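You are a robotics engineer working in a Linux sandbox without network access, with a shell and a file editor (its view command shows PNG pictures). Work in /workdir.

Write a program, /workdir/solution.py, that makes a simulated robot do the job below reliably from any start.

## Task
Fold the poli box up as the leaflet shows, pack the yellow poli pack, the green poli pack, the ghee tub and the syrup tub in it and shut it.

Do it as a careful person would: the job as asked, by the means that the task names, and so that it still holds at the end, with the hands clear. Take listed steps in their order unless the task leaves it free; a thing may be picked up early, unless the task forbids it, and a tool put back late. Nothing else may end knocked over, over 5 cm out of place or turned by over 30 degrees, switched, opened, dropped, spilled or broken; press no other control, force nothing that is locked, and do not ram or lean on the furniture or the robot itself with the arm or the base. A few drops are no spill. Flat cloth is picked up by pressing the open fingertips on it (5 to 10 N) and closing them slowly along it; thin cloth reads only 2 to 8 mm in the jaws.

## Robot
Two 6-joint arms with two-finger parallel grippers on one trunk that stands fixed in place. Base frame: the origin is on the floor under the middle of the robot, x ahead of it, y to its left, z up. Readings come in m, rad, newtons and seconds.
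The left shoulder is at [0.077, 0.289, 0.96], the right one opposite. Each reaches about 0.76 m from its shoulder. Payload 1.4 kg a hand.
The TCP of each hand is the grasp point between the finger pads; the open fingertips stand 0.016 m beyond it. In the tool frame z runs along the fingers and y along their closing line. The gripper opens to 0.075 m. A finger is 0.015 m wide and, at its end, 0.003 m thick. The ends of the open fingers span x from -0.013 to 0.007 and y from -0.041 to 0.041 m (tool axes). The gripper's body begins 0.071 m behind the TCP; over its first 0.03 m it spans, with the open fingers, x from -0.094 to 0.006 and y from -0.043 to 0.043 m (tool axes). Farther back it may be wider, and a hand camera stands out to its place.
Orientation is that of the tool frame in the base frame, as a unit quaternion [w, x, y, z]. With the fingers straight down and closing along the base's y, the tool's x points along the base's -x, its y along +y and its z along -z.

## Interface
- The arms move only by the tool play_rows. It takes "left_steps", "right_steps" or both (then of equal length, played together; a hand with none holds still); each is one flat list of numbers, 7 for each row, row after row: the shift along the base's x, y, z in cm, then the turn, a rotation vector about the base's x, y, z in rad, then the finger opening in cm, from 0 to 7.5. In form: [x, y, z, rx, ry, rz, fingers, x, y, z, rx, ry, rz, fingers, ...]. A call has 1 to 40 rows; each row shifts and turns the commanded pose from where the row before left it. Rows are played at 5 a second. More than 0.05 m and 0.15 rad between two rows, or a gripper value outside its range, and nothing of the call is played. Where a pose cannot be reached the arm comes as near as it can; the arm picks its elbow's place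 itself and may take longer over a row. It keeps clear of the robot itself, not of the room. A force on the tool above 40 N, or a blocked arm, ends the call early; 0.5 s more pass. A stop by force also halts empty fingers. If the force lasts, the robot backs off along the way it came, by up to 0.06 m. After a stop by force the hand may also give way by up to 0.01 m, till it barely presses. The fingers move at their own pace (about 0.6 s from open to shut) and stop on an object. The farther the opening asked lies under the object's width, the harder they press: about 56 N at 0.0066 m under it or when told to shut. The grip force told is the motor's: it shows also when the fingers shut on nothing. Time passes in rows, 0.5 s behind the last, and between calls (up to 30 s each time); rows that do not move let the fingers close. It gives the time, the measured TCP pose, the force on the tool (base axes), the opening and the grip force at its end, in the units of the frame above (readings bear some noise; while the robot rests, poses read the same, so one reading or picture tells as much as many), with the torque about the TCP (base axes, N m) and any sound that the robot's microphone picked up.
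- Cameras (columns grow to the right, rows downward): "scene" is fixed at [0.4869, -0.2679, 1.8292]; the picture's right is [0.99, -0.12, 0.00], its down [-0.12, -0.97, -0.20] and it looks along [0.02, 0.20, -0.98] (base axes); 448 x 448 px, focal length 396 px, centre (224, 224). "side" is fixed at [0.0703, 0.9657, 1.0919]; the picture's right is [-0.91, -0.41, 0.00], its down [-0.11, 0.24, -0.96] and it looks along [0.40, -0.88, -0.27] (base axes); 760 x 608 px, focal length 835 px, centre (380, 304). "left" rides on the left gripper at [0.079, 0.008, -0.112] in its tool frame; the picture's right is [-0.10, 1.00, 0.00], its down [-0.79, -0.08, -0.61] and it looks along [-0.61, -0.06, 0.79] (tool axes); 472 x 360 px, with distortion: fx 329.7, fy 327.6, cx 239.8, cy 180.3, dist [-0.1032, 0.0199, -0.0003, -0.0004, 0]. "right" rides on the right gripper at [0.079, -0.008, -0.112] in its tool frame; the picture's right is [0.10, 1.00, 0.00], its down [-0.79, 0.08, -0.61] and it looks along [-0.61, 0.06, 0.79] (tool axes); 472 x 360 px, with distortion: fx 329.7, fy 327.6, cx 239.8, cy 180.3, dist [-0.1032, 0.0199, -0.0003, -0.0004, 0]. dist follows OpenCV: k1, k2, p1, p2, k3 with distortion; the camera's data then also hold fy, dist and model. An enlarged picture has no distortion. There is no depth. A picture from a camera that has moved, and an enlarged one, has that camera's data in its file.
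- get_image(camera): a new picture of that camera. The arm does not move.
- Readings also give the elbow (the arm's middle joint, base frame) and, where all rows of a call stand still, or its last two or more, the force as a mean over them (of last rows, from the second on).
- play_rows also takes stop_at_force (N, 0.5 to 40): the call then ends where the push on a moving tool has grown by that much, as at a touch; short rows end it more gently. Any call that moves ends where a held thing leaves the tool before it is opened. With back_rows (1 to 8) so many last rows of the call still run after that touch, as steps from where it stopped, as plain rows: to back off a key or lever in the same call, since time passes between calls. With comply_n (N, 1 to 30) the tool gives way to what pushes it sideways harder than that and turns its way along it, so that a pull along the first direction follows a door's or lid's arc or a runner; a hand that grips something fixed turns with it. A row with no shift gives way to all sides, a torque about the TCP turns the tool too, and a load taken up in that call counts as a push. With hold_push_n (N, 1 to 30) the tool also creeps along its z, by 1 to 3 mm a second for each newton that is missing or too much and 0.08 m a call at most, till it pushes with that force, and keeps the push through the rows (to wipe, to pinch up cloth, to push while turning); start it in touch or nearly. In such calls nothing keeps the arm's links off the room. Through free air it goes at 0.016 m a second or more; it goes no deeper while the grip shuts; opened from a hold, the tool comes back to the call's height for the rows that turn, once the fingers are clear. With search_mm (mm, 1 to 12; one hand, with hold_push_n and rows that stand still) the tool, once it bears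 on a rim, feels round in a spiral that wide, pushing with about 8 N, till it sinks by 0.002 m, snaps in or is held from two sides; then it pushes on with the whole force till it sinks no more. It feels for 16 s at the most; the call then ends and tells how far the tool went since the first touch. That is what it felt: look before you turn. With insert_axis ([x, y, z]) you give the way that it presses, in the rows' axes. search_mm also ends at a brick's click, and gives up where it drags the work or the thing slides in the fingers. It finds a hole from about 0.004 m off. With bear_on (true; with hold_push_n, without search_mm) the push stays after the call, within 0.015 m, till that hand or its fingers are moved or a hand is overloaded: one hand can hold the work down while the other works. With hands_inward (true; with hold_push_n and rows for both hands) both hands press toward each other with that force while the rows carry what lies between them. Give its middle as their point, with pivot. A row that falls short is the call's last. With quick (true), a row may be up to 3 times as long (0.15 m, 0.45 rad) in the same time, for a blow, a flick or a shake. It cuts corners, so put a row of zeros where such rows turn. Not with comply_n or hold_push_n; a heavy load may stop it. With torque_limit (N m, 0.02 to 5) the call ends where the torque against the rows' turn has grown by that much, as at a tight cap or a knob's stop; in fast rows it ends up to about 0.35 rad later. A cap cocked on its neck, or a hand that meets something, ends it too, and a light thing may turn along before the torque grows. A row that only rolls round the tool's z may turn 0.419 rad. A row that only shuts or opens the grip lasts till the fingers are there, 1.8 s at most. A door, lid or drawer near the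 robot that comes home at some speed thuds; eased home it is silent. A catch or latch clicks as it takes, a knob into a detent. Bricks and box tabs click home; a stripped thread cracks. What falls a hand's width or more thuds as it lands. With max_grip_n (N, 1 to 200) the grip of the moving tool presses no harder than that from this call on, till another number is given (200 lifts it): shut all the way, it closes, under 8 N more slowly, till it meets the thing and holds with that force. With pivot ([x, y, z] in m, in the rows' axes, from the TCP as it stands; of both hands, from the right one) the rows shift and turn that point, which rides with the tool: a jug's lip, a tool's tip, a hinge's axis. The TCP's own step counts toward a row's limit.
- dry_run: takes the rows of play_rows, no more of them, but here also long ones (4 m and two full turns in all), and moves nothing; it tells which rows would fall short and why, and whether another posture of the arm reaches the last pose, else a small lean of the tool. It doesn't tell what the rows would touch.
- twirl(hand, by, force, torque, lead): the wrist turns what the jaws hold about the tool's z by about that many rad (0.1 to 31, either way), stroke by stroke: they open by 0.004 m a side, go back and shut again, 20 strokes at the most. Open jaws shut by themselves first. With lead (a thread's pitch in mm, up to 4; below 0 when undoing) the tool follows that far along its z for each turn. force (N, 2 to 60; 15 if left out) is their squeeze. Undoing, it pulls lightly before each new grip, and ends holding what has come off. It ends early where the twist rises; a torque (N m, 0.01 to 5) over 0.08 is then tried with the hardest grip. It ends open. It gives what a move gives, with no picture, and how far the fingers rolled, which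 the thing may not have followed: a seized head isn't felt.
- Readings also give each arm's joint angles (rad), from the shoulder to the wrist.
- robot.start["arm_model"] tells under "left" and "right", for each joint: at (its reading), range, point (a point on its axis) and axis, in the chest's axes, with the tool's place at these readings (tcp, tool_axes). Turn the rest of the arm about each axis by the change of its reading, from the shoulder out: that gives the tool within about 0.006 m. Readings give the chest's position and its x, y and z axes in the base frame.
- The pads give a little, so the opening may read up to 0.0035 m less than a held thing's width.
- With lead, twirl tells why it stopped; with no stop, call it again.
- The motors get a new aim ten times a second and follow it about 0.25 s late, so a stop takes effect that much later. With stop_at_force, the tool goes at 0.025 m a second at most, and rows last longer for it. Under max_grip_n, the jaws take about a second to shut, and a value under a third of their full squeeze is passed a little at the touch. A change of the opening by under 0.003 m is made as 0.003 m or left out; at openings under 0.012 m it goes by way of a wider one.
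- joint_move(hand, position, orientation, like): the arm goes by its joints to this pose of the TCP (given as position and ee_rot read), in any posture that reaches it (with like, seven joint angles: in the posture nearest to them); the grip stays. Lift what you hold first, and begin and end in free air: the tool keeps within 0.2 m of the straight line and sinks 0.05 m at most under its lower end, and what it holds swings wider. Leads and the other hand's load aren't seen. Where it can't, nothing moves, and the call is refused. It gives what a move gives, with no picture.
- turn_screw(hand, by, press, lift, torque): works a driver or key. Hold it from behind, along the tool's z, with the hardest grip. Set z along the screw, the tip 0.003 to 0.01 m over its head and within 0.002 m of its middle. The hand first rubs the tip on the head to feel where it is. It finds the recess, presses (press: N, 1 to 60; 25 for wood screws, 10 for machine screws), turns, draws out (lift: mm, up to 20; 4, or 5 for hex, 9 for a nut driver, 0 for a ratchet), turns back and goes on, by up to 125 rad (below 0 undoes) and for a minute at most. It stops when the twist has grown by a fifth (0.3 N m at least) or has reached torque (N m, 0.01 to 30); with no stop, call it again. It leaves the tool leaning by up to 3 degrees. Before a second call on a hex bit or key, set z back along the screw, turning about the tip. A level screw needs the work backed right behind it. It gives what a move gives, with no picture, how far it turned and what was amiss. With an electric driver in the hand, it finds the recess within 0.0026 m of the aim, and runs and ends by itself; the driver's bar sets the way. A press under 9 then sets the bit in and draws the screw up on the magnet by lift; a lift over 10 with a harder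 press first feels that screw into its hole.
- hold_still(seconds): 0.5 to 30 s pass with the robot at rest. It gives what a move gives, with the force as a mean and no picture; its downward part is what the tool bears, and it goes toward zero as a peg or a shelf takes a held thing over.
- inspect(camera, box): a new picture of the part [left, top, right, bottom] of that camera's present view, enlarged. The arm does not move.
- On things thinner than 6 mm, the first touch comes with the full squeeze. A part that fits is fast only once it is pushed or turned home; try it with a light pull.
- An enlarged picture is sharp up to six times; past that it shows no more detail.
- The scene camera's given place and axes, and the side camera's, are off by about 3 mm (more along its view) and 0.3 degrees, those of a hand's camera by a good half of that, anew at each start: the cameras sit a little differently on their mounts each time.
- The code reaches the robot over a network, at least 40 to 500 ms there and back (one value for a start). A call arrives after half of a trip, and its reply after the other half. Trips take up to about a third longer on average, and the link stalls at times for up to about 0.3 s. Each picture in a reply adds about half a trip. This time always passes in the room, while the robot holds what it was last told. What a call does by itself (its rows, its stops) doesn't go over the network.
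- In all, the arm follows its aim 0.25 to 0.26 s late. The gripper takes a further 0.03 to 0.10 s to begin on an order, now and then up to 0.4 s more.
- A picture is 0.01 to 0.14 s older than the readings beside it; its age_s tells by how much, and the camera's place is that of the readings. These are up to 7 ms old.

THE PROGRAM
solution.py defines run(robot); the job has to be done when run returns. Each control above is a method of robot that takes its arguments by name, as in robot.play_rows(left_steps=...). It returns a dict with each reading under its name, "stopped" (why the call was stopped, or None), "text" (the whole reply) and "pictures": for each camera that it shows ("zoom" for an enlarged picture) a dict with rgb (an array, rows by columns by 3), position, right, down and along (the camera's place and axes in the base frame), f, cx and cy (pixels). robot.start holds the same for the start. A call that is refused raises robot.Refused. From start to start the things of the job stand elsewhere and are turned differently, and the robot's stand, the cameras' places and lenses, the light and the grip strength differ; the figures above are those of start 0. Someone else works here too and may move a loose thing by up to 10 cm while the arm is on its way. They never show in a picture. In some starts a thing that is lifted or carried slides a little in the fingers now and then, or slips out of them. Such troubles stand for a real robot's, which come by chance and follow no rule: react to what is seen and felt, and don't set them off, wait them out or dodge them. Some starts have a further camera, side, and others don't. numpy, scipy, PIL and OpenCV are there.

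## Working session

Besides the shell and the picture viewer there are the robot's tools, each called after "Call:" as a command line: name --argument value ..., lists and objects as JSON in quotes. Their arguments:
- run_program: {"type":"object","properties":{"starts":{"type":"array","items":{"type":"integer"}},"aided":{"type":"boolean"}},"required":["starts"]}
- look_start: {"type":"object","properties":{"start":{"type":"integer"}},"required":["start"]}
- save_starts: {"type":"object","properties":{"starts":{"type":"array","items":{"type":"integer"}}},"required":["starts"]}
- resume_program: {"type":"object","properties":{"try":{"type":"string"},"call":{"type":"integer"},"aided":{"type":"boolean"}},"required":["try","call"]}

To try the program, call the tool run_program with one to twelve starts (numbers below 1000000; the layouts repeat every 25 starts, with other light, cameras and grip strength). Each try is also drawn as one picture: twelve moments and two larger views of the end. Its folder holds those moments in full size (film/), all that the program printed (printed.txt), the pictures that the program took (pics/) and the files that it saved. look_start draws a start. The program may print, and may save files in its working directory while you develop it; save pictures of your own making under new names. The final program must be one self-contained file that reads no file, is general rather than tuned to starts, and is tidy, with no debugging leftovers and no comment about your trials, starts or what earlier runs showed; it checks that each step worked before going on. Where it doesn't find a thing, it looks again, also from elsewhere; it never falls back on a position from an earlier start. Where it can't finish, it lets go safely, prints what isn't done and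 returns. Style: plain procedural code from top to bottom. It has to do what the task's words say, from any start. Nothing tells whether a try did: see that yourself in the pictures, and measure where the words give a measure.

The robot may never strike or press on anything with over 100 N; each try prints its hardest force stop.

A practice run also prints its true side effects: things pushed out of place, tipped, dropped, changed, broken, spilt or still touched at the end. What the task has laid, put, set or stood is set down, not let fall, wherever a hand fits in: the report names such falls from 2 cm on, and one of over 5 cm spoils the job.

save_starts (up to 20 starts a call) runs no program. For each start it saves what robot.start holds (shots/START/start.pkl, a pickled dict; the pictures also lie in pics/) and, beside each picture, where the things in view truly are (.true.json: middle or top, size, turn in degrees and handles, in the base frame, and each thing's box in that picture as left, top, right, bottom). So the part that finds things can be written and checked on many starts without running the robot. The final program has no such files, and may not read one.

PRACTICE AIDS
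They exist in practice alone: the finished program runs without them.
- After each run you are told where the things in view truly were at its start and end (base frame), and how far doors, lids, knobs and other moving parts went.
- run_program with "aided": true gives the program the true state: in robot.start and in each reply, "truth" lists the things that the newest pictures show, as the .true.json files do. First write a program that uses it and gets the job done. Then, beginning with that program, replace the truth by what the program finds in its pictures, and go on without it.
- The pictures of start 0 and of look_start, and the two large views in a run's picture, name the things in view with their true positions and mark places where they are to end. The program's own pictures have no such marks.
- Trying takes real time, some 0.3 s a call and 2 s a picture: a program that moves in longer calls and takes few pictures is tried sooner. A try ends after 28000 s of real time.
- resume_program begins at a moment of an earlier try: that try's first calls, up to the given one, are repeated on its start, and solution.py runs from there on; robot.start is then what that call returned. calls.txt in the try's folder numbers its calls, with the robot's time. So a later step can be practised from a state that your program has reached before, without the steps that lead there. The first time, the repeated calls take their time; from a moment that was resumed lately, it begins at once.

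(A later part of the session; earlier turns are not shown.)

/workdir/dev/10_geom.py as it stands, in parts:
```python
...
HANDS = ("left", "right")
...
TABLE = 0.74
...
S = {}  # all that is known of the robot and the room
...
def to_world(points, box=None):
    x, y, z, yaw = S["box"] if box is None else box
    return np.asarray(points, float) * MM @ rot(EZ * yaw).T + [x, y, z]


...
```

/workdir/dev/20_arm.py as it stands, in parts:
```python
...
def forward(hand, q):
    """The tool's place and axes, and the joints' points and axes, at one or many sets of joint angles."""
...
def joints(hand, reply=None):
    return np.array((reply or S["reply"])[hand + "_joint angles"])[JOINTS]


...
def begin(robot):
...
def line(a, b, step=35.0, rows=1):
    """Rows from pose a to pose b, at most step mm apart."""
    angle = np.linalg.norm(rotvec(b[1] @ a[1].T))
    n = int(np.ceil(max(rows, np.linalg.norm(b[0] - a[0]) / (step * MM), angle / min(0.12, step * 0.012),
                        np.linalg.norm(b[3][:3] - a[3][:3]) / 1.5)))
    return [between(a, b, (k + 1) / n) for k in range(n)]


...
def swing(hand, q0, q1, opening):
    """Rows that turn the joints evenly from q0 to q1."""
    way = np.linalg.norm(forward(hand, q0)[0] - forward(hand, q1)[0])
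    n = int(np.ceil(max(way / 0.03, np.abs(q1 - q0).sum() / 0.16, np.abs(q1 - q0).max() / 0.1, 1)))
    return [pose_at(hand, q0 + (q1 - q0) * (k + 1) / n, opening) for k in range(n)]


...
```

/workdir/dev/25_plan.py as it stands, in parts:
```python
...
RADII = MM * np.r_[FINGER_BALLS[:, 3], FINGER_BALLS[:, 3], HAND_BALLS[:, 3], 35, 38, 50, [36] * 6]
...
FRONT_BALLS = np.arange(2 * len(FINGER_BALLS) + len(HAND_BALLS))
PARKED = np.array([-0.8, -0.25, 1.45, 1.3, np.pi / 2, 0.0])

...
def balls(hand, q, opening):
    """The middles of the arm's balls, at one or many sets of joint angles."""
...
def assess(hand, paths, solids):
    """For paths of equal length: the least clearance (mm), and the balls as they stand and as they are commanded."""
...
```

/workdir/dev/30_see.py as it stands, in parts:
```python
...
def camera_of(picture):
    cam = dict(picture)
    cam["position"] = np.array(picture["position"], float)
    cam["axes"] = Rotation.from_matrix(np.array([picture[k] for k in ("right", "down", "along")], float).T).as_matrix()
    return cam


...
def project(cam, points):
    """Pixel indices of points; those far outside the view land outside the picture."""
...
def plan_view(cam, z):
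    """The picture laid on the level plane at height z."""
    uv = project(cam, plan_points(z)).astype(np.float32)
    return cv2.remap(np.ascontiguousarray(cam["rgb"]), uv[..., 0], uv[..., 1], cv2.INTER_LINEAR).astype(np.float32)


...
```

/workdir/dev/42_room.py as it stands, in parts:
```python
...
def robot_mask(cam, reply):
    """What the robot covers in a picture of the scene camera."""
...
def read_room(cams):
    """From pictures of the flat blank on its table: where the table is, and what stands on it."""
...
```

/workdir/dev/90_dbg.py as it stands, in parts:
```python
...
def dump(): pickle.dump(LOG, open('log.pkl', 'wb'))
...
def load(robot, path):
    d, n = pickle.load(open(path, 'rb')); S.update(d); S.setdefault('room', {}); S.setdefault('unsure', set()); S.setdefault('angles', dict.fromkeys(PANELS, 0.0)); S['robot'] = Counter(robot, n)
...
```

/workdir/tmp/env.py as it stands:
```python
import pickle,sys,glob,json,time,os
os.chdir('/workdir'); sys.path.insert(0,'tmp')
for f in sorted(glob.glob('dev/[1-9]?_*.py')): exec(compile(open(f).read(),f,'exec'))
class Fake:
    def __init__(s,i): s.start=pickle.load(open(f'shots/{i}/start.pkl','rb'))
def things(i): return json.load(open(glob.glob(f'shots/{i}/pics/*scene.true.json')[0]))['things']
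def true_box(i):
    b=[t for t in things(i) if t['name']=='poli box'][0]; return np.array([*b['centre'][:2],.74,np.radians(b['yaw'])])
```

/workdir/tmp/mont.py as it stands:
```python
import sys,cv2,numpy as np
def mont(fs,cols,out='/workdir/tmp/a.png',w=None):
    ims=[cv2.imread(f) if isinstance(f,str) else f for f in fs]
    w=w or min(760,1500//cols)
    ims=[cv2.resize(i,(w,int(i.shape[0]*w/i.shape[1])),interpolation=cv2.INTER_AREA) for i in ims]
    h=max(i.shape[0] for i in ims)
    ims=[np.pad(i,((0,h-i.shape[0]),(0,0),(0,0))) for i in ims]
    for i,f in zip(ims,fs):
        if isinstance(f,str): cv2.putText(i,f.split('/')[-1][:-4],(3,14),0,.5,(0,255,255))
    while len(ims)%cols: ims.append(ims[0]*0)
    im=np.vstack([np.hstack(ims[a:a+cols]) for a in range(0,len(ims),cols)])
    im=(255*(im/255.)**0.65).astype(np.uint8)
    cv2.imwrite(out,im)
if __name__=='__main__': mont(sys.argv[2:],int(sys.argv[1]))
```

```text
truly, at the end (base frame, m): poli box middle [0.401, 0.271, 0.741], turned 36.0 degrees; poli pack middle [0.54, -0.074, 0.757], turned 122.0 degrees; poli box inside top [0.4, 0.273, 0.743], turned 36.0 degrees; poli pack middle [0.607, -0.032, 0.757], turned 122.0 degrees; ghee tub middle [0.703, -0.024, 0.759], turned 122.0 degrees; syrup tub middle [0.655, 0.052, 0.759], turned 122.0 degrees; poli box lid middle [0.261, 0.462, 0.741], turned to 0.0 degrees (shut 90.0, open 0.0); poli box lid flap middle [0.195, 0.551, 0.741], turned to 0.0 degrees (shut 90.0, open 0.0); poli box right lid wing middle [0.344, 0.527, 0.741], turned to 0.0 degrees (shut 90.0, open 0.0); poli box left lid wing middle [0.174, 0.401, 0.741], turned to 0.0 degrees (shut 90.0, open 0.0); poli box back wall middle [0.329, 0.368, 0.741], turned to -0.0 degrees (shut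 90.0, open 0.0); poli box right back ear middle [0.423, 0.436, 0.741], turned to 0.0 degrees (shut 90.0, open 0.0); poli box left back ear middle [0.237, 0.3, 0.741], turned to 0.0 degrees (shut 90.0, open 0.0)
truly, parts that move: poli box left side turns from 90 (shut) to 0 (open) degrees: 0 at the start, 0 to 0 on the way, 0 at the end; poli box left back ear turns from 90 (shut) to 0 (open) degrees: 0 at the start, 0 to 0 on the way, 0 at the end; poli box left front ear turns from 90 (shut) to 0 (open) degrees: -0 at the start, -0 to -0 on the way, -0 at the end; poli box back wall turns from 90 (shut) to 0 (open) degrees: -0 at the start, -0 to -0 on the way, -0 at the end; poli box front wall turns from 90 (shut) to 0 (open) degrees: -0 at the start, -0 to -0 on the way, -0 at the end; poli box wall top turns from 90 (shut) to 0 (open) degrees: -0 at the start, -0 to -0 on the way, -0 at the end; poli box inner wall turns from 90 (shut) to 0 (open) degrees: 0 at the start, 0 to 0 on the way, 0 at the end; poli box right side turns from 90 (shut) to 0 (open) degrees: 0 at the start, 0 to 0 on the way, 0 at the end
left [2. 2. 4. 2. 1. 9.]
right [3. 4. 2. 4. 2. 2.]
[401.5 277.8 739.5  37.6] 0.8433442
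SAVED cal call 30

start 4: the program ran to its end; ended at 113 s after 31 calls; force stops 1, the hardest at 40 N; side effects: none; picture: runs/053_start4/film.png
truly, at the start (base frame, m): poli box middle [0.493, 0.247, 0.741], turned 14.0 degrees; poli pack middle [0.355, -0.195, 0.757], turned -178.0 degrees; poli box inside top [0.493, 0.249, 0.743], turned 14.0 degrees; poli pack middle [0.353, -0.115, 0.757], turned -178.0 degrees; ghee tub middle [0.396, -0.029, 0.759], turned -178.0 degrees; syrup tub middle [0.306, -0.031, 0.759], turned -178.0 degrees; order tray middle [0.353, -0.11, 0.746], turned -178.0 degrees; poli box left side middle [0.381, 0.218, 0.741], turned to 0.0 degrees (shut 90.0, open 0.0); poli box left back ear middle [0.351, 0.335, 0.741], turned to 0.0 degrees (shut 90.0, open 0.0); poli box left front ear middle [0.412, 0.1, 0.741], turned to -0.0 degrees (shut 90.0, open 0.0); poli box back wall middle [0.463, 0.364, 0.741], turned to -0.0 degrees (shut 90.0, open 0.0); poli box front wall middle [0.523, 0.13, 0.741], turned to -0.0 degrees (shut 90.0, open 0.0); poli box wall top middle [0.53, 0.103, 0.741], turned to -0.0 degrees (shut 90.0, open 0.0); poli box inner wall middle [0.537, 0.077, 0.741], turned to 0.0 degrees (shut 90.0, open 0.0); poli box left lid wing middle [0.331, 0.452, 0.741], turned to 0.0 degrees (shut 90.0, open 0.0); poli box right side middle [0.605, 0.276, 0.741], turned to 0.0 degrees (shut 90.0, open 0.0)
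truly, at the end (base frame, m): poli box middle [0.493, 0.247, 0.741], turned 14.0 degrees; poli pack middle [0.355, -0.195, 0.757], turned -178.0 degrees; poli box inside top [0.493, 0.249, 0.743], turned 14.0 degrees; poli pack middle [0.353, -0.115, 0.757], turned -178.0 degrees; ghee tub middle [0.396, -0.029, 0.759], turned -178.0 degrees; syrup tub middle [0.306, -0.031, 0.759], turned -178.0 degrees; poli box left lid wing middle [0.331, 0.452, 0.741], turned to 0.0 degrees (shut 90.0, open 0.0); poli box lid flap middle [0.407, 0.583, 0.741], turned to 0.0 degrees (shut 90.0, open 0.0); poli box lid middle [0.434, 0.476, 0.741], turned to 0.0 degrees (shut 90.0, open 0.0); poli box left back ear middle [0.351, 0.335, 0.741], turned to 0.0 degrees (shut 90.0, open 0.0)
truly, parts that move: poli box left side turns from 90 (shut) to 0 (open) degrees: 0 at the start, 0 to 0 on the way, 0 at the end; poli box left back ear turns from 90 (shut) to 0 (open) degrees: 0 at the start, 0 to 0 on the way, 0 at the end; poli box left front ear turns from 90 (shut) to 0 (open) degrees: -0 at the start, -0 to -0 on the way, -0 at the end; poli box back wall turns from 90 (shut) to 0 (open) degrees: -0 at the start, -0 to -0 on the way, -0 at the end; poli box front wall turns from 90 (shut) to 0 (open) degrees: -0 at the start, -0 to -0 on the way, -0 at the end; poli box wall top turns from 90 (shut) to 0 (open) degrees: -0 at the start, -0 to -0 on the way, -0 at the end; poli box inner wall turns from 90 (shut) to 0 (open) degrees: 0 at the start, 0 to 0 on the way, 0 at the end; poli box left lid wing turns from 90 (shut) to 0 (open) degrees: 0 at the start, 0 to 0 on the way, 0 at the end
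left [1. 2. 2. 2. 2. 2.]
short: [' row 8 (right hand): the force on the tool passed its limit at 40 N (the readings are from after the stop); the commanded pose is now the measured one']
right [ 2. 43.  9.  7.  3.  3.]
short: ['stopped in row 39 (right hand): the arm was blocked; the commanded pose is now the measured one']
[495.5 256.1 741.7  15.9] 0.8201088
SAVED cal call 31

start 5: the program ran to its end; ended at 93 s after 30 calls; force stops 0; side effects: none; picture: runs/053_start5/film.png
truly, at the start (base frame, m): poli box middle [0.313, 0.165, 0.741], turned 52.0 degrees; poli pack middle [0.691, 0.083, 0.757], turned -48.0 degrees; poli box inside top [0.311, 0.166, 0.743], turned 52.0 degrees; poli pack middle [0.631, 0.03, 0.757], turned -48.0 degrees; ghee tub middle [0.538, 0.007, 0.759], turned -48.0 degrees; syrup tub middle [0.598, -0.06, 0.759], turned -48.0 degrees; poli box left front ear middle [0.339, -0.001, 0.741], turned to -0.0 degrees (shut 90.0, open 0.0); poli box left side middle [0.242, 0.074, 0.741], turned to 0.0 degrees (shut 90.0, open 0.0); poli box front wall middle [0.408, 0.092, 0.741], turned to -0.0 degrees (shut 90.0, open 0.0); poli box back wall middle [0.217, 0.239, 0.741], turned to -0.0 degrees (shut 90.0, open 0.0); poli box right side middle [0.383, 0.257, 0.741], turned to 0.0 degrees (shut 90.0, open 0.0); poli box wall top middle [0.43, 0.075, 0.741], turned to -0.0 degrees (shut 90.0, open 0.0); poli box inner wall middle [0.451, 0.058, 0.741], turned to 0.0 degrees (shut 90.0, open 0.0); poli box right front ear middle [0.48, 0.182, 0.741], turned to -0.0 degrees (shut 90.0, open 0.0); poli box right back ear middle [0.288, 0.33, 0.741], turned to 0.0 degrees (shut 90.0, open 0.0); poli box lid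 middle [0.126, 0.31, 0.741], turned to 0.0 degrees (shut 90.0, open 0.0)
truly, at the end (base frame, m): poli box middle [0.313, 0.165, 0.741], turned 52.0 degrees; poli pack middle [0.691, 0.083, 0.757], turned -48.0 degrees; poli box inside top [0.311, 0.166, 0.743], turned 52.0 degrees; poli pack middle [0.631, 0.03, 0.757], turned -48.0 degrees; ghee tub middle [0.538, 0.007, 0.759], turned -48.0 degrees; syrup tub middle [0.598, -0.06, 0.759], turned -48.0 degrees; poli box right lid wing middle [0.188, 0.395, 0.741], turned to 0.0 degrees (shut 90.0, open 0.0); box leaflet middle [0.547, 0.446, 0.873], turned -34.0 degrees; poli box right back ear middle [0.288, 0.33, 0.741], turned to 0.0 degrees (shut 90.0, open 0.0)
truly, parts that move: poli box left front ear turns from 90 (shut) to 0 (open) degrees: -0 at the start, -0 to -0 on the way, -0 at the end; poli box left side turns from 90 (shut) to 0 (open) degrees: 0 at the start, 0 to 0 on the way, 0 at the end; poli box front wall turns from 90 (shut) to 0 (open) degrees: -0 at the start, -0 to -0 on the way, -0 at the end; poli box back wall turns from 90 (shut) to 0 (open) degrees: -0 at the start, -0 to -0 on the way, -0 at the end; poli box right side turns from 90 (shut) to 0 (open) degrees: 0 at the start, 0 to 0 on the way, 0 at the end; poli box wall top turns from 90 (shut) to 0 (open) degrees: -0 at the start, -0 to -0 on the way, -0 at the end; poli box inner wall turns from 90 (shut) to 0 (open) degrees: 0 at the start, 0 to 0 on the way, 0 at the end; poli box right front ear turns from 90 (shut) to 0 (open) degrees: -0 at the start, -0 to -0 on the way, -0 at the end
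left [1. 3. 2. 2. 1. 1.]
right [3. 1. 2. 2. 2. 1.]
[304.2 162.  739.3  52. ] 0.5603934
SAVED cal call 30

start 6: the program ran to its end; ended at 106 s after 30 calls; force stops 0; side effects: none; picture: runs/053_start6/film.png
truly, at the start (base frame, m): poli box middle [0.398, 0.191, 0.741], turned 31.0 degrees; poli pack middle [0.706, 0.018, 0.757], turned -38.0 degrees; poli box inside top [0.398, 0.192, 0.743], turned 31.0 degrees; poli pack middle [0.657, -0.045, 0.757], turned -38.0 degrees; ghee tub middle [0.57, -0.085, 0.759], turned -38.0 degrees; syrup tub middle [0.641, -0.14, 0.759], turned -38.0 degrees; poli box back wall middle [0.336, 0.294, 0.741], turned to -0.0 degrees (shut 90.0, open 0.0); poli box left side middle [0.3, 0.131, 0.741], turned to 0.0 degrees (shut 90.0, open 0.0); poli box right side middle [0.497, 0.251, 0.741], turned to 0.0 degrees (shut 90.0, open 0.0); poli box left back ear middle [0.237, 0.234, 0.741], turned to 0.0 degrees (shut 90.0, open 0.0); poli box right back ear middle [0.435, 0.354, 0.741], turned to 0.0 degrees (shut 90.0, open 0.0); poli box front wall middle [0.461, 0.088, 0.741], turned to -0.0 degrees (shut 90.0, open 0.0); poli box wall top middle [0.475, 0.064, 0.741], turned to -0.0 degrees (shut 90.0, open 0.0); poli box left front ear middle [0.363, 0.026, 0.741], turned to -0.0 degrees (shut 90.0, open 0.0); poli box lid middle [0.276, 0.393, 0.741], turned to 0.0 degrees (shut 90.0, open 0.0); poli box right front ear middle [0.561, 0.146, 0.741], turned to -0.0 degrees (shut 90.0, open 0.0)
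truly, at the end (base frame, m): poli box middle [0.398, 0.191, 0.741], turned 31.0 degrees; poli pack middle [0.706, 0.018, 0.757], turned -38.0 degrees; poli box inside top [0.398, 0.192, 0.743], turned 31.0 degrees; poli pack middle [0.657, -0.045, 0.757], turned -38.0 degrees; ghee tub middle [0.57, -0.085, 0.759], turned -38.0 degrees; syrup tub middle [0.641, -0.14, 0.759], turned -38.0 degrees; poli box lid flap middle [0.218, 0.488, 0.741], turned to 0.0 degrees (shut 90.0, open 0.0); poli box lid middle [0.276, 0.393, 0.741], turned to 0.0 degrees (shut 90.0, open 0.0); poli box right lid wing middle [0.365, 0.451, 0.741], turned to 0.0 degrees (shut 90.0, open 0.0); poli box left lid wing middle [0.184, 0.341, 0.741], turned to 0.0 degrees (shut 90.0, open 0.0); red napkin middle [0.187, 0.722, 0.755], its own corners [[0.184, 0.678, 0.741], [0.102, 0.681, 0.747], [0.122, 0.744, 0.743], [0.32, 0.72, 0.741]], 33% lying open
truly, parts that move: poli box back wall turns from 90 (shut) to 0 (open) degrees: -0 at the start, -0 to -0 on the way, -0 at the end; poli box left side turns from 90 (shut) to 0 (open) degrees: 0 at the start, 0 to 0 on the way, 0 at the end; poli box right side turns from 90 (shut) to 0 (open) degrees: 0 at the start, 0 to 0 on the way, 0 at the end; poli box left back ear turns from 90 (shut) to 0 (open) degrees: 0 at the start, 0 to 0 on the way, 0 at the end; poli box right back ear turns from 90 (shut) to 0 (open) degrees: 0 at the start, 0 to 0 on the way, 0 at the end; poli box front wall turns from 90 (shut) to 0 (open) degrees: -0 at the start, -0 to -0 on the way, -0 at the end; poli box wall top turns from 90 (shut) to 0 (open) degrees: -0 at the start, -0 to -0 on the way, -0 at the end; poli box left front ear turns from 90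 (shut) to 0 (open) degrees: -0 at the start, -0 to -0 on the way, -0 at the end
left [2. 3. 5. 3. 2. 6.]
right [3. 6. 3. 3. 2. 5.]
[400.9 188.4 739.5  31. ] 0.7564332
SAVED cal call 30

start 7: the program ran to its end; ended at 98 s after 30 calls; force stops 0; side effects: none; picture: runs/053_start7/film.png
truly, at the start (base frame, m): poli box middle [0.359, -0.152, 0.741], turned 3.0 degrees; poli pack middle [0.31, -0.517, 0.757], turned 92.0 degrees; poli box inside top [0.359, -0.15, 0.743], turned 3.0 degrees; poli pack middle [0.39, -0.514, 0.757], turned 92.0 degrees; ghee tub middle [0.476, -0.556, 0.759], turned 92.0 degrees; syrup tub middle [0.473, -0.466, 0.759], turned 92.0 degrees; poli box left back ear middle [0.237, -0.038, 0.741], turned to 0.0 degrees (shut 90.0, open 0.0); poli box back wall middle [0.352, -0.031, 0.741], turned to -0.0 degrees (shut 90.0, open 0.0); poli box left lid wing middle [0.24, 0.081, 0.741], turned to 0.0 degrees (shut 90.0, open 0.0); poli box lid middle [0.346, 0.084, 0.741], turned to 0.0 degrees (shut 90.0, open 0.0); poli box left side middle [0.244, -0.158, 0.741], turned to 0.0 degrees (shut 90.0, open 0.0); poli box right back ear middle [0.468, -0.025, 0.741], turned to 0.0 degrees (shut 90.0, open 0.0); poli box right lid wing middle [0.451, 0.093, 0.741], turned to 0.0 degrees (shut 90.0, open 0.0); poli box lid flap middle [0.34, 0.195, 0.741], turned to 0.0 degrees (shut 90.0, open 0.0); poli box right side middle [0.475, -0.145, 0.741], turned to 0.0 degrees (shut 90.0, open 0.0); poli box left front ear middle [0.251, -0.281, 0.741], turned to -0.0 degrees (shut 90.0, open 0.0)
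truly, at the end (base frame, m): poli box middle [0.359, -0.152, 0.741], turned 3.0 degrees; poli pack middle [0.31, -0.517, 0.757], turned 92.0 degrees; poli box inside top [0.359, -0.15, 0.743], turned 3.0 degrees; poli pack middle [0.39, -0.514, 0.757], turned 92.0 degrees; ghee tub middle [0.476, -0.556, 0.759], turned 92.0 degrees; syrup tub middle [0.473, -0.466, 0.759], turned 92.0 degrees; order tray middle [0.395, -0.514, 0.746], turned 92.0 degrees
truly, parts that move: poli box left back ear turns from 90 (shut) to 0 (open) degrees: 0 at the start, 0 to 0 on the way, 0 at the end; poli box back wall turns from 90 (shut) to 0 (open) degrees: -0 at the start, -0 to -0 on the way, -0 at the end; poli box left lid wing turns from 90 (shut) to 0 (open) degrees: 0 at the start, 0 to 0 on the way, 0 at the end; poli box lid turns from 90 (shut) to 0 (open) degrees: 0 at the start, 0 to 0 on the way, 0 at the end; poli box left side turns from 90 (shut) to 0 (open) degrees: 0 at the start, 0 to 0 on the way, 0 at the end; poli box right back ear turns from 90 (shut) to 0 (open) degrees: 0 at the start, 0 to 0 on the way, 0 at the end; poli box right lid wing turns from 90 (shut) to 0 (open) degrees: 0 at the start, 0 to 0 on the way, 0 at the end; poli box lid flap turns from 90 (shut) to 0 (open) degrees: 0 at the start, 0 to 0 on the way, 0 at the end
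left [2. 3. 2. 3. 1. 2.]
right [2. 2. 2. 1. 1. 2.]
[ 361.9 -150.2  737.5    3.8] 0.7956081
SAVED cal call 30

start 8: the program ran to its end; ended at 95 s after 30 calls; force stops 0; side effects: none; picture: runs/053_start8/film.png
truly, at the start (base frame, m): poli box middle [0.391, -0.105, 0.741], turned -19.0 degrees; poli pack middle [0.526, -0.355, 0.757], turned -3.0 degrees; poli box inside top [0.391, -0.103, 0.743], turned -19.0 degrees; poli pack middle [0.521, -0.435, 0.757], turned -3.0 degrees; ghee tub middle [0.471, -0.518, 0.759], turned -3.0 degrees; syrup tub middle [0.561, -0.523, 0.759], turned -3.0 degrees; poli box left side middle [0.281, -0.068, 0.741], turned to 0.0 degrees (shut 90.0, open 0.0); poli box left back ear middle [0.32, 0.046, 0.741], turned to 0.0 degrees (shut 90.0, open 0.0); poli box back wall middle [0.429, 0.01, 0.741], turned to -0.0 degrees (shut 90.0, open 0.0); poli box left front ear middle [0.242, -0.184, 0.741], turned to -0.0 degrees (shut 90.0, open 0.0); poli box left lid wing middle [0.367, 0.156, 0.741], turned to 0.0 degrees (shut 90.0, open 0.0); poli box front wall middle [0.352, -0.219, 0.741], turned to -0.0 degrees (shut 90.0, open 0.0); poli box lid middle [0.466, 0.119, 0.741], turned to 0.0 degrees (shut 90.0, open 0.0); poli box wall top middle [0.343, -0.245, 0.741], turned to -0.0 degrees (shut 90.0, open 0.0); poli box right side middle [0.5, -0.142, 0.741], turned to 0.0 degrees (shut 90.0, open 0.0); poli box inner wall middle [0.334, -0.271, 0.741], turned to 0.0 degrees (shut 90.0, open 0.0)
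truly, at the end (base frame, m): poli box middle [0.391, -0.105, 0.741], turned -19.0 degrees; poli pack middle [0.526, -0.355, 0.757], turned -3.0 degrees; poli box inside top [0.391, -0.103, 0.743], turned -19.0 degrees; poli pack middle [0.521, -0.435, 0.757], turned -3.0 degrees; ghee tub middle [0.471, -0.518, 0.759], turned -3.0 degrees; syrup tub middle [0.561, -0.523, 0.759], turned -3.0 degrees
truly, parts that move: poli box left side turns from 90 (shut) to 0 (open) degrees: 0 at the start, 0 to 0 on the way, 0 at the end; poli box left back ear turns from 90 (shut) to 0 (open) degrees: 0 at the start, 0 to 0 on the way, 0 at the end; poli box back wall turns from 90 (shut) to 0 (open) degrees: -0 at the start, -0 to -0 on the way, -0 at the end; poli box left front ear turns from 90 (shut) to 0 (open) degrees: -0 at the start, -0 to -0 on the way, -0 at the end; poli box left lid wing turns from 90 (shut) to 0 (open) degrees: 0 at the start, 0 to 0 on the way, 0 at the end; poli box front wall turns from 90 (shut) to 0 (open) degrees: -0 at the start, -0 to -0 on the way, -0 at the end; poli box lid turns from 90 (shut) to 0 (open) degrees: 0 at the start, 0 to 0 on the way, 0 at the end; poli box wall top turns from 90 (shut) to 0 (open) degrees: -0 at the start, -0 to -0 on the way, -0 at the end
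left [42.  3.  2.  3.  2.  3.]
right [3. 2. 2. 3. 4. 2.]
[ 399.4 -112.6  739.1  -19.7] 0.7845623
SAVED cal call 30

start 9: the program ran to its end; ended at 98 s after 30 calls; force stops 0; side effects: none; picture: runs/053_start9/film.png
truly, at the start (base frame, m): poli box middle [0.43, 0.156, 0.741], turned 48.0 degrees; poli pack middle [0.731, -0.012, 0.757], turned -39.0 degrees; poli box inside top [0.429, 0.157, 0.743], turned 48.0 degrees; poli pack middle [0.681, -0.075, 0.757], turned -39.0 degrees; ghee tub middle [0.593, -0.113, 0.759], turned -39.0 degrees; syrup tub middle [0.663, -0.169, 0.759], turned -39.0 degrees; poli box left back ear middle [0.263, 0.152, 0.741], turned to 0.0 degrees (shut 90.0, open 0.0); poli box left side middle [0.352, 0.071, 0.741], turned to 0.0 degrees (shut 90.0, open 0.0); poli box left lid wing middle [0.182, 0.239, 0.741], turned to 0.0 degrees (shut 90.0, open 0.0); poli box back wall middle [0.341, 0.237, 0.741], turned to -0.0 degrees (shut 90.0, open 0.0); poli box lid middle [0.255, 0.315, 0.741], turned to 0.0 degrees (shut 90.0, open 0.0); poli box left front ear middle [0.443, -0.012, 0.741], turned to -0.0 degrees (shut 90.0, open 0.0); poli box right back ear middle [0.419, 0.322, 0.741], turned to 0.0 degrees (shut 90.0, open 0.0); poli box front wall middle [0.519, 0.075, 0.741], turned to -0.0 degrees (shut 90.0, open 0.0); poli box right side middle [0.508, 0.242, 0.741], turned to 0.0 degrees (shut 90.0, open 0.0); poli box lid flap middle [0.173, 0.39, 0.741], turned to 0.0 degrees (shut 90.0, open 0.0)
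truly, at the end (base frame, m): poli box middle [0.43, 0.156, 0.741], turned 48.0 degrees; poli pack middle [0.731, -0.012, 0.757], turned -39.0 degrees; poli box inside top [0.429, 0.157, 0.743], turned 48.0 degrees; poli pack middle [0.681, -0.075, 0.757], turned -39.0 degrees; ghee tub middle [0.593, -0.113, 0.759], turned -39.0 degrees; syrup tub middle [0.663, -0.169, 0.759], turned -39.0 degrees; poli box right lid wing middle [0.324, 0.396, 0.741], turned to 0.0 degrees (shut 90.0, open 0.0); poli box lid flap middle [0.173, 0.39, 0.741], turned to 0.0 degrees (shut 90.0, open 0.0); poli box lid middle [0.255, 0.315, 0.741], turned to 0.0 degrees (shut 90.0, open 0.0); red napkin middle [0.258, 0.722, 0.755], its own corners [[0.255, 0.678, 0.741], [0.172, 0.68, 0.747], [0.193, 0.744, 0.743], [0.391, 0.72, 0.741]], 33% lying open
truly, parts that move: poli box left back ear turns from 90 (shut) to 0 (open) degrees: 0 at the start, 0 to 0 on the way, 0 at the end; poli box left side turns from 90 (shut) to 0 (open) degrees: 0 at the start, 0 to 0 on the way, 0 at the end; poli box left lid wing turns from 90 (shut) to 0 (open) degrees: 0 at the start, 0 to 0 on the way, 0 at the end; poli box back wall turns from 90 (shut) to 0 (open) degrees: -0 at the start, -0 to -0 on the way, -0 at the end; poli box lid turns from 90 (shut) to 0 (open) degrees: 0 at the start, 0 to 0 on the way, 0 at the end; poli box left front ear turns from 90 (shut) to 0 (open) degrees: -0 at the start, -0 to -0 on the way, -0 at the end; poli box right back ear turns from 90 (shut) to 0 (open) degrees: 0 at the start, 0 to 0 on the way, 0 at the end; poli box front wall turns from 90 (shut) to 0 (open) degrees: -0 at the start, -0 to -0 on the way, -0 at the end
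left [1. 1. 2. 1. 2. 1.]
right [2. 2. 3. 2. 1. 2.]
[418.  164.6 740.6  49.2] 0.8129907
SAVED cal call 30

start 10: the program ran to its end; ended at 102 s after 35 calls; force stops 2, the hardest at 40 N; side effects: none; picture: runs/053_start10/film.png
truly, at the start (base frame, m): poli box middle [0.496, 0.251, 0.741], turned -8.0 degrees; poli pack middle [0.376, -0.034, 0.757], turned 7.0 degrees; poli box inside top [0.496, 0.252, 0.743], turned -8.0 degrees; poli pack middle [0.386, -0.113, 0.757], turned 7.0 degrees; ghee tub middle [0.352, -0.203, 0.759], turned 7.0 degrees; syrup tub middle [0.441, -0.192, 0.759], turned 7.0 degrees; order tray middle [0.387, -0.118, 0.746], turned 7.0 degrees; poli box left front ear middle [0.364, 0.146, 0.741], turned to -0.0 degrees (shut 90.0, open 0.0); poli box left side middle [0.381, 0.268, 0.741], turned to 0.0 degrees (shut 90.0, open 0.0); poli box inner wall middle [0.471, 0.078, 0.741], turned to 0.0 degrees (shut 90.0, open 0.0); poli box wall top middle [0.474, 0.104, 0.741], turned to -0.0 degrees (shut 90.0, open 0.0); poli box front wall middle [0.478, 0.131, 0.741], turned to -0.0 degrees (shut 90.0, open 0.0); poli box left back ear middle [0.399, 0.386, 0.741], turned to 0.0 degrees (shut 90.0, open 0.0); poli box right front ear middle [0.592, 0.113, 0.741], turned to -0.0 degrees (shut 90.0, open 0.0)
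truly, at the end (base frame, m): poli box middle [0.496, 0.251, 0.741], turned -8.0 degrees; poli pack middle [0.376, -0.034, 0.757], turned 7.0 degrees; poli box inside top [0.496, 0.252, 0.743], turned -8.0 degrees; poli pack middle [0.386, -0.113, 0.757], turned 7.0 degrees; ghee tub middle [0.352, -0.203, 0.759], turned 7.0 degrees; syrup tub middle [0.441, -0.192, 0.759], turned 7.0 degrees; poli box left lid wing middle [0.426, 0.503, 0.741], turned to 0.0 degrees (shut 90.0, open 0.0); poli box left back ear middle [0.399, 0.386, 0.741], turned to 0.0 degrees (shut 90.0, open 0.0)
truly, parts that move: poli box left front ear turns from 90 (shut) to 0 (open) degrees: -0 at the start, -0 to -0 on the way, -0 at the end; poli box left side turns from 90 (shut) to 0 (open) degrees: 0 at the start, 0 to 0 on the way, 0 at the end; poli box inner wall turns from 90 (shut) to 0 (open) degrees: 0 at the start, 0 to 0 on the way, 0 at the end; poli box wall top turns from 90 (shut) to 0 (open) degrees: -0 at the start, -0 to -0 on the way, -0 at the end; poli box front wall turns from 90 (shut) to 0 (open) degrees: -0 at the start, -0 to -0 on the way, -0 at the end; poli box left back ear turns from 90 (shut) to 0 (open) degrees: 0 at the start, 0 to 0 on the way, 0 at the end; poli box right front ear turns from 90 (shut) to 0 (open) degrees: -0 at the start, -0 to -0 on the way, -0 at the end; poli box left lid wing turns from 90 (shut) to 0 (open) degrees: 0 at the start, 0 to 0 on the way, 0 at the end
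short: ['row 23 (right hand): the force on the tool passed its limit at 40 N (the readings are from after the stop); the commanded pose is now the measured one']
short: [' row 8 (right hand): the force on the tool passed its limit at 40 N (the readings are from after the stop); the commanded pose is now the measured one']
left [2. 1. 3. 2. 2. 1.]
right [2. 3. 5. 4. 2. 2.]
short: ['stopped in row 36 (right hand): the arm was blocked (hand on something outside); the commanded pose is now the measured one']
[505.2 255.7 737.2  -8.1] 0.862424
SAVED cal call 35

start 11: the program ran to its end; ended at 92 s after 30 calls; force stops 0; side effects: none; picture: runs/053_start11/film.png
truly, at the start (base frame, m): poli box middle [0.332, 0.199, 0.741], turned 74.0 degrees; poli pack middle [0.611, 0.018, 0.757], turned -43.0 degrees; poli box inside top [0.331, 0.199, 0.743], turned 74.0 degrees; poli pack middle [0.556, -0.04, 0.757], turned -43.0 degrees; ghee tub middle [0.465, -0.071, 0.759], turned -43.0 degrees; syrup tub middle [0.53, -0.132, 0.759], turned -43.0 degrees; poli box left side middle [0.3, 0.088, 0.741], turned to 0.0 degrees (shut 90.0, open 0.0); poli box back wall middle [0.216, 0.232, 0.741], turned to -0.0 degrees (shut 90.0, open 0.0); poli box left back ear middle [0.185, 0.121, 0.741], turned to 0.0 degrees (shut 90.0, open 0.0); poli box front wall middle [0.448, 0.165, 0.741], turned to -0.0 degrees (shut 90.0, open 0.0); poli box left front ear middle [0.418, 0.054, 0.741], turned to -0.0 degrees (shut 90.0, open 0.0); poli box right side middle [0.364, 0.31, 0.741], turned to 0.0 degrees (shut 90.0, open 0.0); poli box wall top middle [0.475, 0.158, 0.741], turned to -0.0 degrees (shut 90.0, open 0.0); poli box right back ear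 middle [0.249, 0.343, 0.741], turned to 0.0 degrees (shut 90.0, open 0.0); poli box inner wall middle [0.5, 0.15, 0.741], turned to 0.0 degrees (shut 90.0, open 0.0); poli box lid middle [0.105, 0.264, 0.741], turned to -0.0 degrees (shut 90.0, open 0.0)
truly, at the end (base frame, m): poli box middle [0.332, 0.199, 0.741], turned 74.0 degrees; poli pack middle [0.611, 0.018, 0.757], turned -43.0 degrees; poli box inside top [0.331, 0.199, 0.743], turned 74.0 degrees; poli pack middle [0.556, -0.04, 0.757], turned -43.0 degrees; ghee tub middle [0.465, -0.071, 0.759], turned -43.0 degrees; syrup tub middle [0.53, -0.132, 0.759], turned -43.0 degrees; poli box right back ear middle [0.249, 0.343, 0.741], turned to 0.0 degrees (shut 90.0, open 0.0); poli box right lid wing middle [0.132, 0.367, 0.741], turned to 0.0 degrees (shut 90.0, open 0.0)
truly, parts that move: poli box left side turns from 90 (shut) to 0 (open) degrees: 0 at the start, 0 to 0 on the way, 0 at the end; poli box back wall turns from 90 (shut) to 0 (open) degrees: -0 at the start, -0 to -0 on the way, -0 at the end; poli box left back ear turns from 90 (shut) to 0 (open) degrees: 0 at the start, 0 to 0 on the way, 0 at the end; poli box front wall turns from 90 (shut) to 0 (open) degrees: -0 at the start, -0 to -0 on the way, -0 at the end; poli box left front ear turns from 90 (shut) to 0 (open) degrees: -0 at the start, -0 to -0 on the way, -0 at the end; poli box right side turns from 90 (shut) to 0 (open) degrees: 0 at the start, 0 to 0 on the way, 0 at the end; poli box wall top turns from 90 (shut) to 0 (open) degrees: -0 at the start, -0 to -0 on the way, -0 at the end; poli box right back ear turns from 90 (shut) to 0 (open) degrees: 0 at the start, 0 to 0 on the way, 0 at the end
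left [1. 2. 2. 2. 2. 3.]
right [3. 2. 3. 3. 3. 3.]
[336.1 201.7 739.4  74.7] 0.5909641
SAVED cal call 30
```

```bash
cd /workdir; cat runs/053_start10/calls.txt | cut -c1-150 | sed -n 15,36p
```

```text
15 40.1 s play_rows
16 40.2 s get_image
17 44.7 s play_rows
18 44.7 s get_image
19 49.2 s play_rows
20 49.3 s get_image
21 56.7 s play_rows
22 64.7 s play_rows
23 64.8 s get_image
24 69.9 s play_rows
25 70.0 s get_image
26 75.9 s play_rows
27 76.0 s get_image
28 83.0 s play_rows
29 83.0 s get_image
30 88.1 s play_rows
31 88.1 s get_image
32 92.4 s play_rows
33 92.5 s get_image
34 100.7 s play_rows
35 101.5 s joint_move
```

View /workdir/runs/053_start10/film.png

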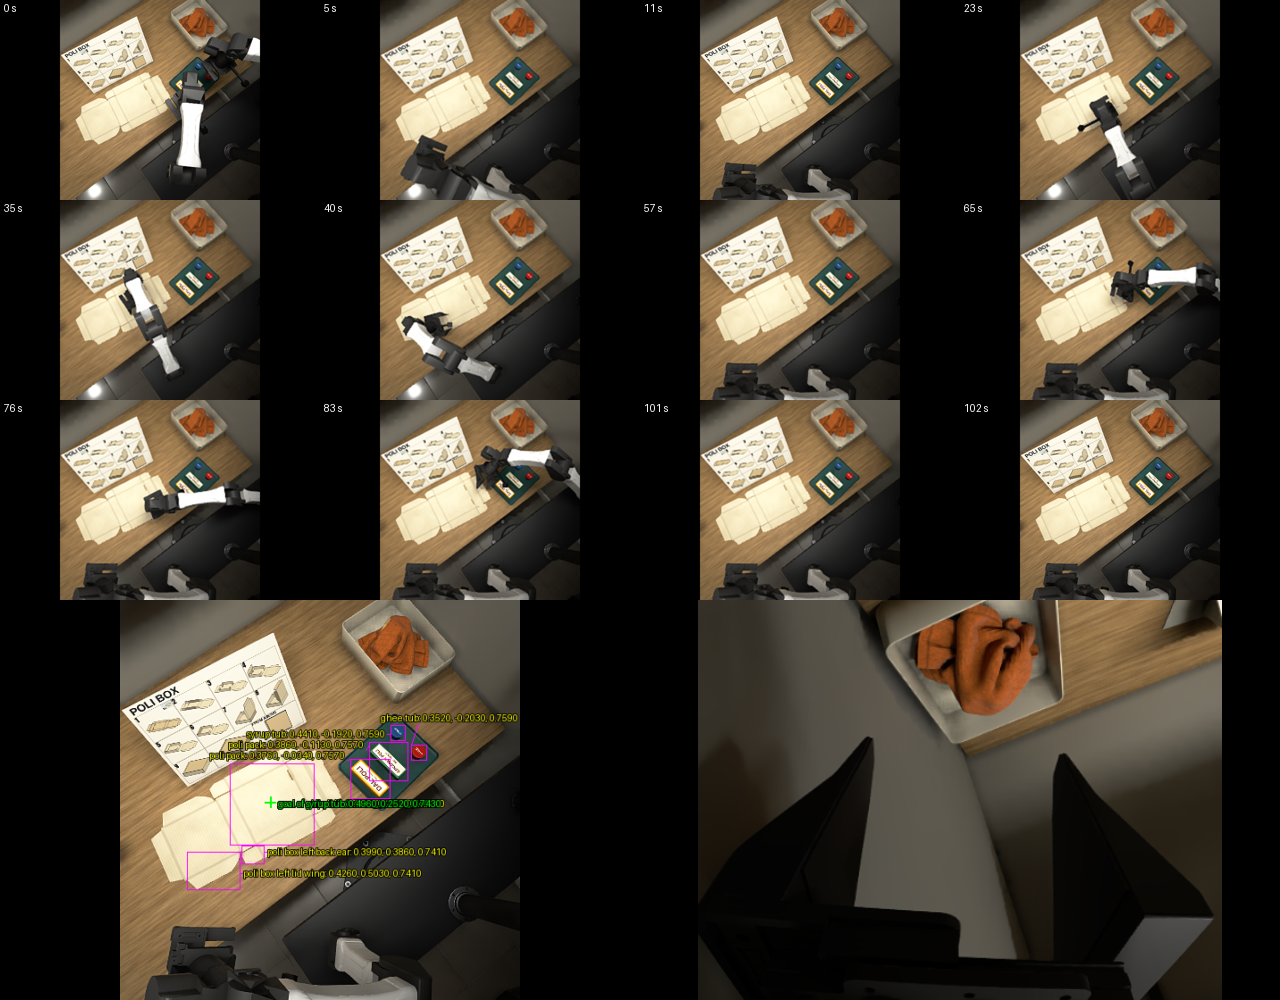

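```bash
cd /workdir
cat > tmp/t6.py <<'E'
exec(open('/workdir/tmp/env.py').read())
rooms=pickle.load(open('tmp/rooms.pkl','rb'))
np.set_printoptions(precision=2)
for P in ([-0.35,0.1,1.55,1.3],[-0.3,-0.4,1.3,1.4],[-0.4,-0.7,1.15,1.3],[-0.4,-0.9,1.1,1.1],[-0.5,-0.9,1.15,1.45],[-0.5,-1.0,1.0,1.3],[-.5,-.6,1.25,1.45]):
  P=np.r_[P,np.pi/2,0]; res=[]; tr=[]; worst=99
  for i in range(25):
    f=Fake(i); begin(f); S.update(rooms[i]); c=camera_of(f.start['pictures']['scene'])
    r=dict(f.start)
    for h in HANDS:
        q0=joints(h); q1=np.r_[q0[0],P[1:]]
        worst=min(worst,assess(h,[swing(h,q0,q1,75)[2:]+swing(h,q1,P,75)],[])[0][0])
        r[h+'_joint angles']=np.insert(P,2,0)
    m=robot_mask(c,r)
    def frac(pts):
        u=np.clip(project(c,pts).round().astype(int),0,447); return m[u[:,1],u[:,0]].mean()
    pts=to_world(np.c_[np.mgrid[-120:121:20,-200:150:20].reshape(2,-1).T,np.zeros(13*18)]); pts=pts[pts[:,0]>.22]
    res.append(frac(pts)); tr.append(frac(S['tray'][0]+np.c_[np.mgrid[-.1:.11:.02,-.1:.11:.02].reshape(2,-1).T,np.zeros(121)]))
  b,pp=balls('right',P,75)
  print(P[:4],'tcp',forward('right',P)[0],'ymin %.2f xmin %.2f zmax %.2f'%((b[:,1]-RADII).min(),(b[:,0]-RADII).min(),(b[:,2]+RADII).max()),round(worst),{i:round(v,2) for i,v in enumerate(res) if v>.04},{i:round(v,2) for i,v in enumerate(tr) if v>.04})
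E
python3 tmp/t6.py | sed 's/np.float64//g'
```

```text
[-0.35  0.1   1.55  1.3 ] tcp [ 0.34 -0.4   1.02] ymin -0.48 xmin 0.06 zmax 1.31 20 {7: (0.16), 8: (0.06)} {7: (0.53), 8: (0.56)}
[-0.3 -0.4  1.3  1.4] tcp [ 0.27 -0.37  1.21] ymin -0.43 xmin -0.07 zmax 1.44 11 {7: (0.4), 8: (0.12)} {7: (0.61)}
[-0.4  -0.7   1.15  1.3 ] tcp [ 0.18 -0.35  1.32] ymin -0.40 xmin -0.13 zmax 1.50 -528 {7: (0.22)} {}
[-0.4 -0.9  1.1  1.1] tcp [ 0.1  -0.32  1.4 ] ymin -0.36 xmin -0.17 zmax 1.50 -580 {} {}
[-0.5  -0.9   1.15  1.45] tcp [ 0.1  -0.32  1.3 ] ymin -0.37 xmin -0.16 zmax 1.47 -500 {} {}
[-0.5 -1.   1.   1.3] tcp [ 0.04 -0.29  1.37] ymin -0.34 xmin -0.21 zmax 1.47 -547 {} {}
[-0.5  -0.6   1.25  1.45] tcp [ 0.2  -0.38  1.25] ymin -0.42 xmin -0.10 zmax 1.47 7 {7: (0.21)} {7: (0.14)}
```

```bash
cd /workdir; python3 - <<'E'
s=open('dev/25_plan.py').read()
s=s.replace("PARKED = np.array([-0.8, -0.25, 1.45, 1.3, np.pi / 2, 0.0])","PARKED = np.array([-0.5, -0.55, 1.28, 1.45, np.pi / 2, 0.0])")
open('dev/25_plan.py','w').write(s)
E
cat > tmp/t5.py <<'E'
exec(open('/workdir/tmp/env.py').read())
from mont import mont
ims=[]; rooms={}
for i in range(25):
    f=Fake(i); begin(f); S['box']=true_box(i); c=camera_of(f.start['pictures']['scene']); c['hidden']=robot_mask(c,f.start); cams=[c]
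    g=sorted(glob.glob(f'runs/*_start{i}/state_cal.pkl'))
    if g:
        d=pickle.load(open(g[-1],'rb'))[0]
        if 'first' in d: cams.append(d['scene'])
    table,things_,feet=read_room(cams); rooms[i]={k:S[k] for k in ('room','free','top','tray','box','feet')}
    v=plan_view(cams[-1],TABLE).astype(np.uint8)[:,:,::-1].copy()
    for m,col in ((S['top']>0,(255,0,0)),(S['free']==0,(0,0,255))):
        cs,_=cv2.findContours(m.astype(np.uint8),cv2.RETR_LIST,cv2.CHAIN_APPROX_NONE); cv2.drawContours(v,cs,-1,col,2)
    cv2.line(v,(121,60),(413,60),(0,255,0),2)
    v=v[::-1,::-1].copy(); cv2.putText(v,f"{i} {len(feet)}",(5,30),0,1,(0,255,255),2); ims.append(v)
mont(ims,5,w=300); pickle.dump(rooms,open('tmp/rooms.pkl','wb'))
E
python3 tmp/t5.py
```

```text
(no output)
```

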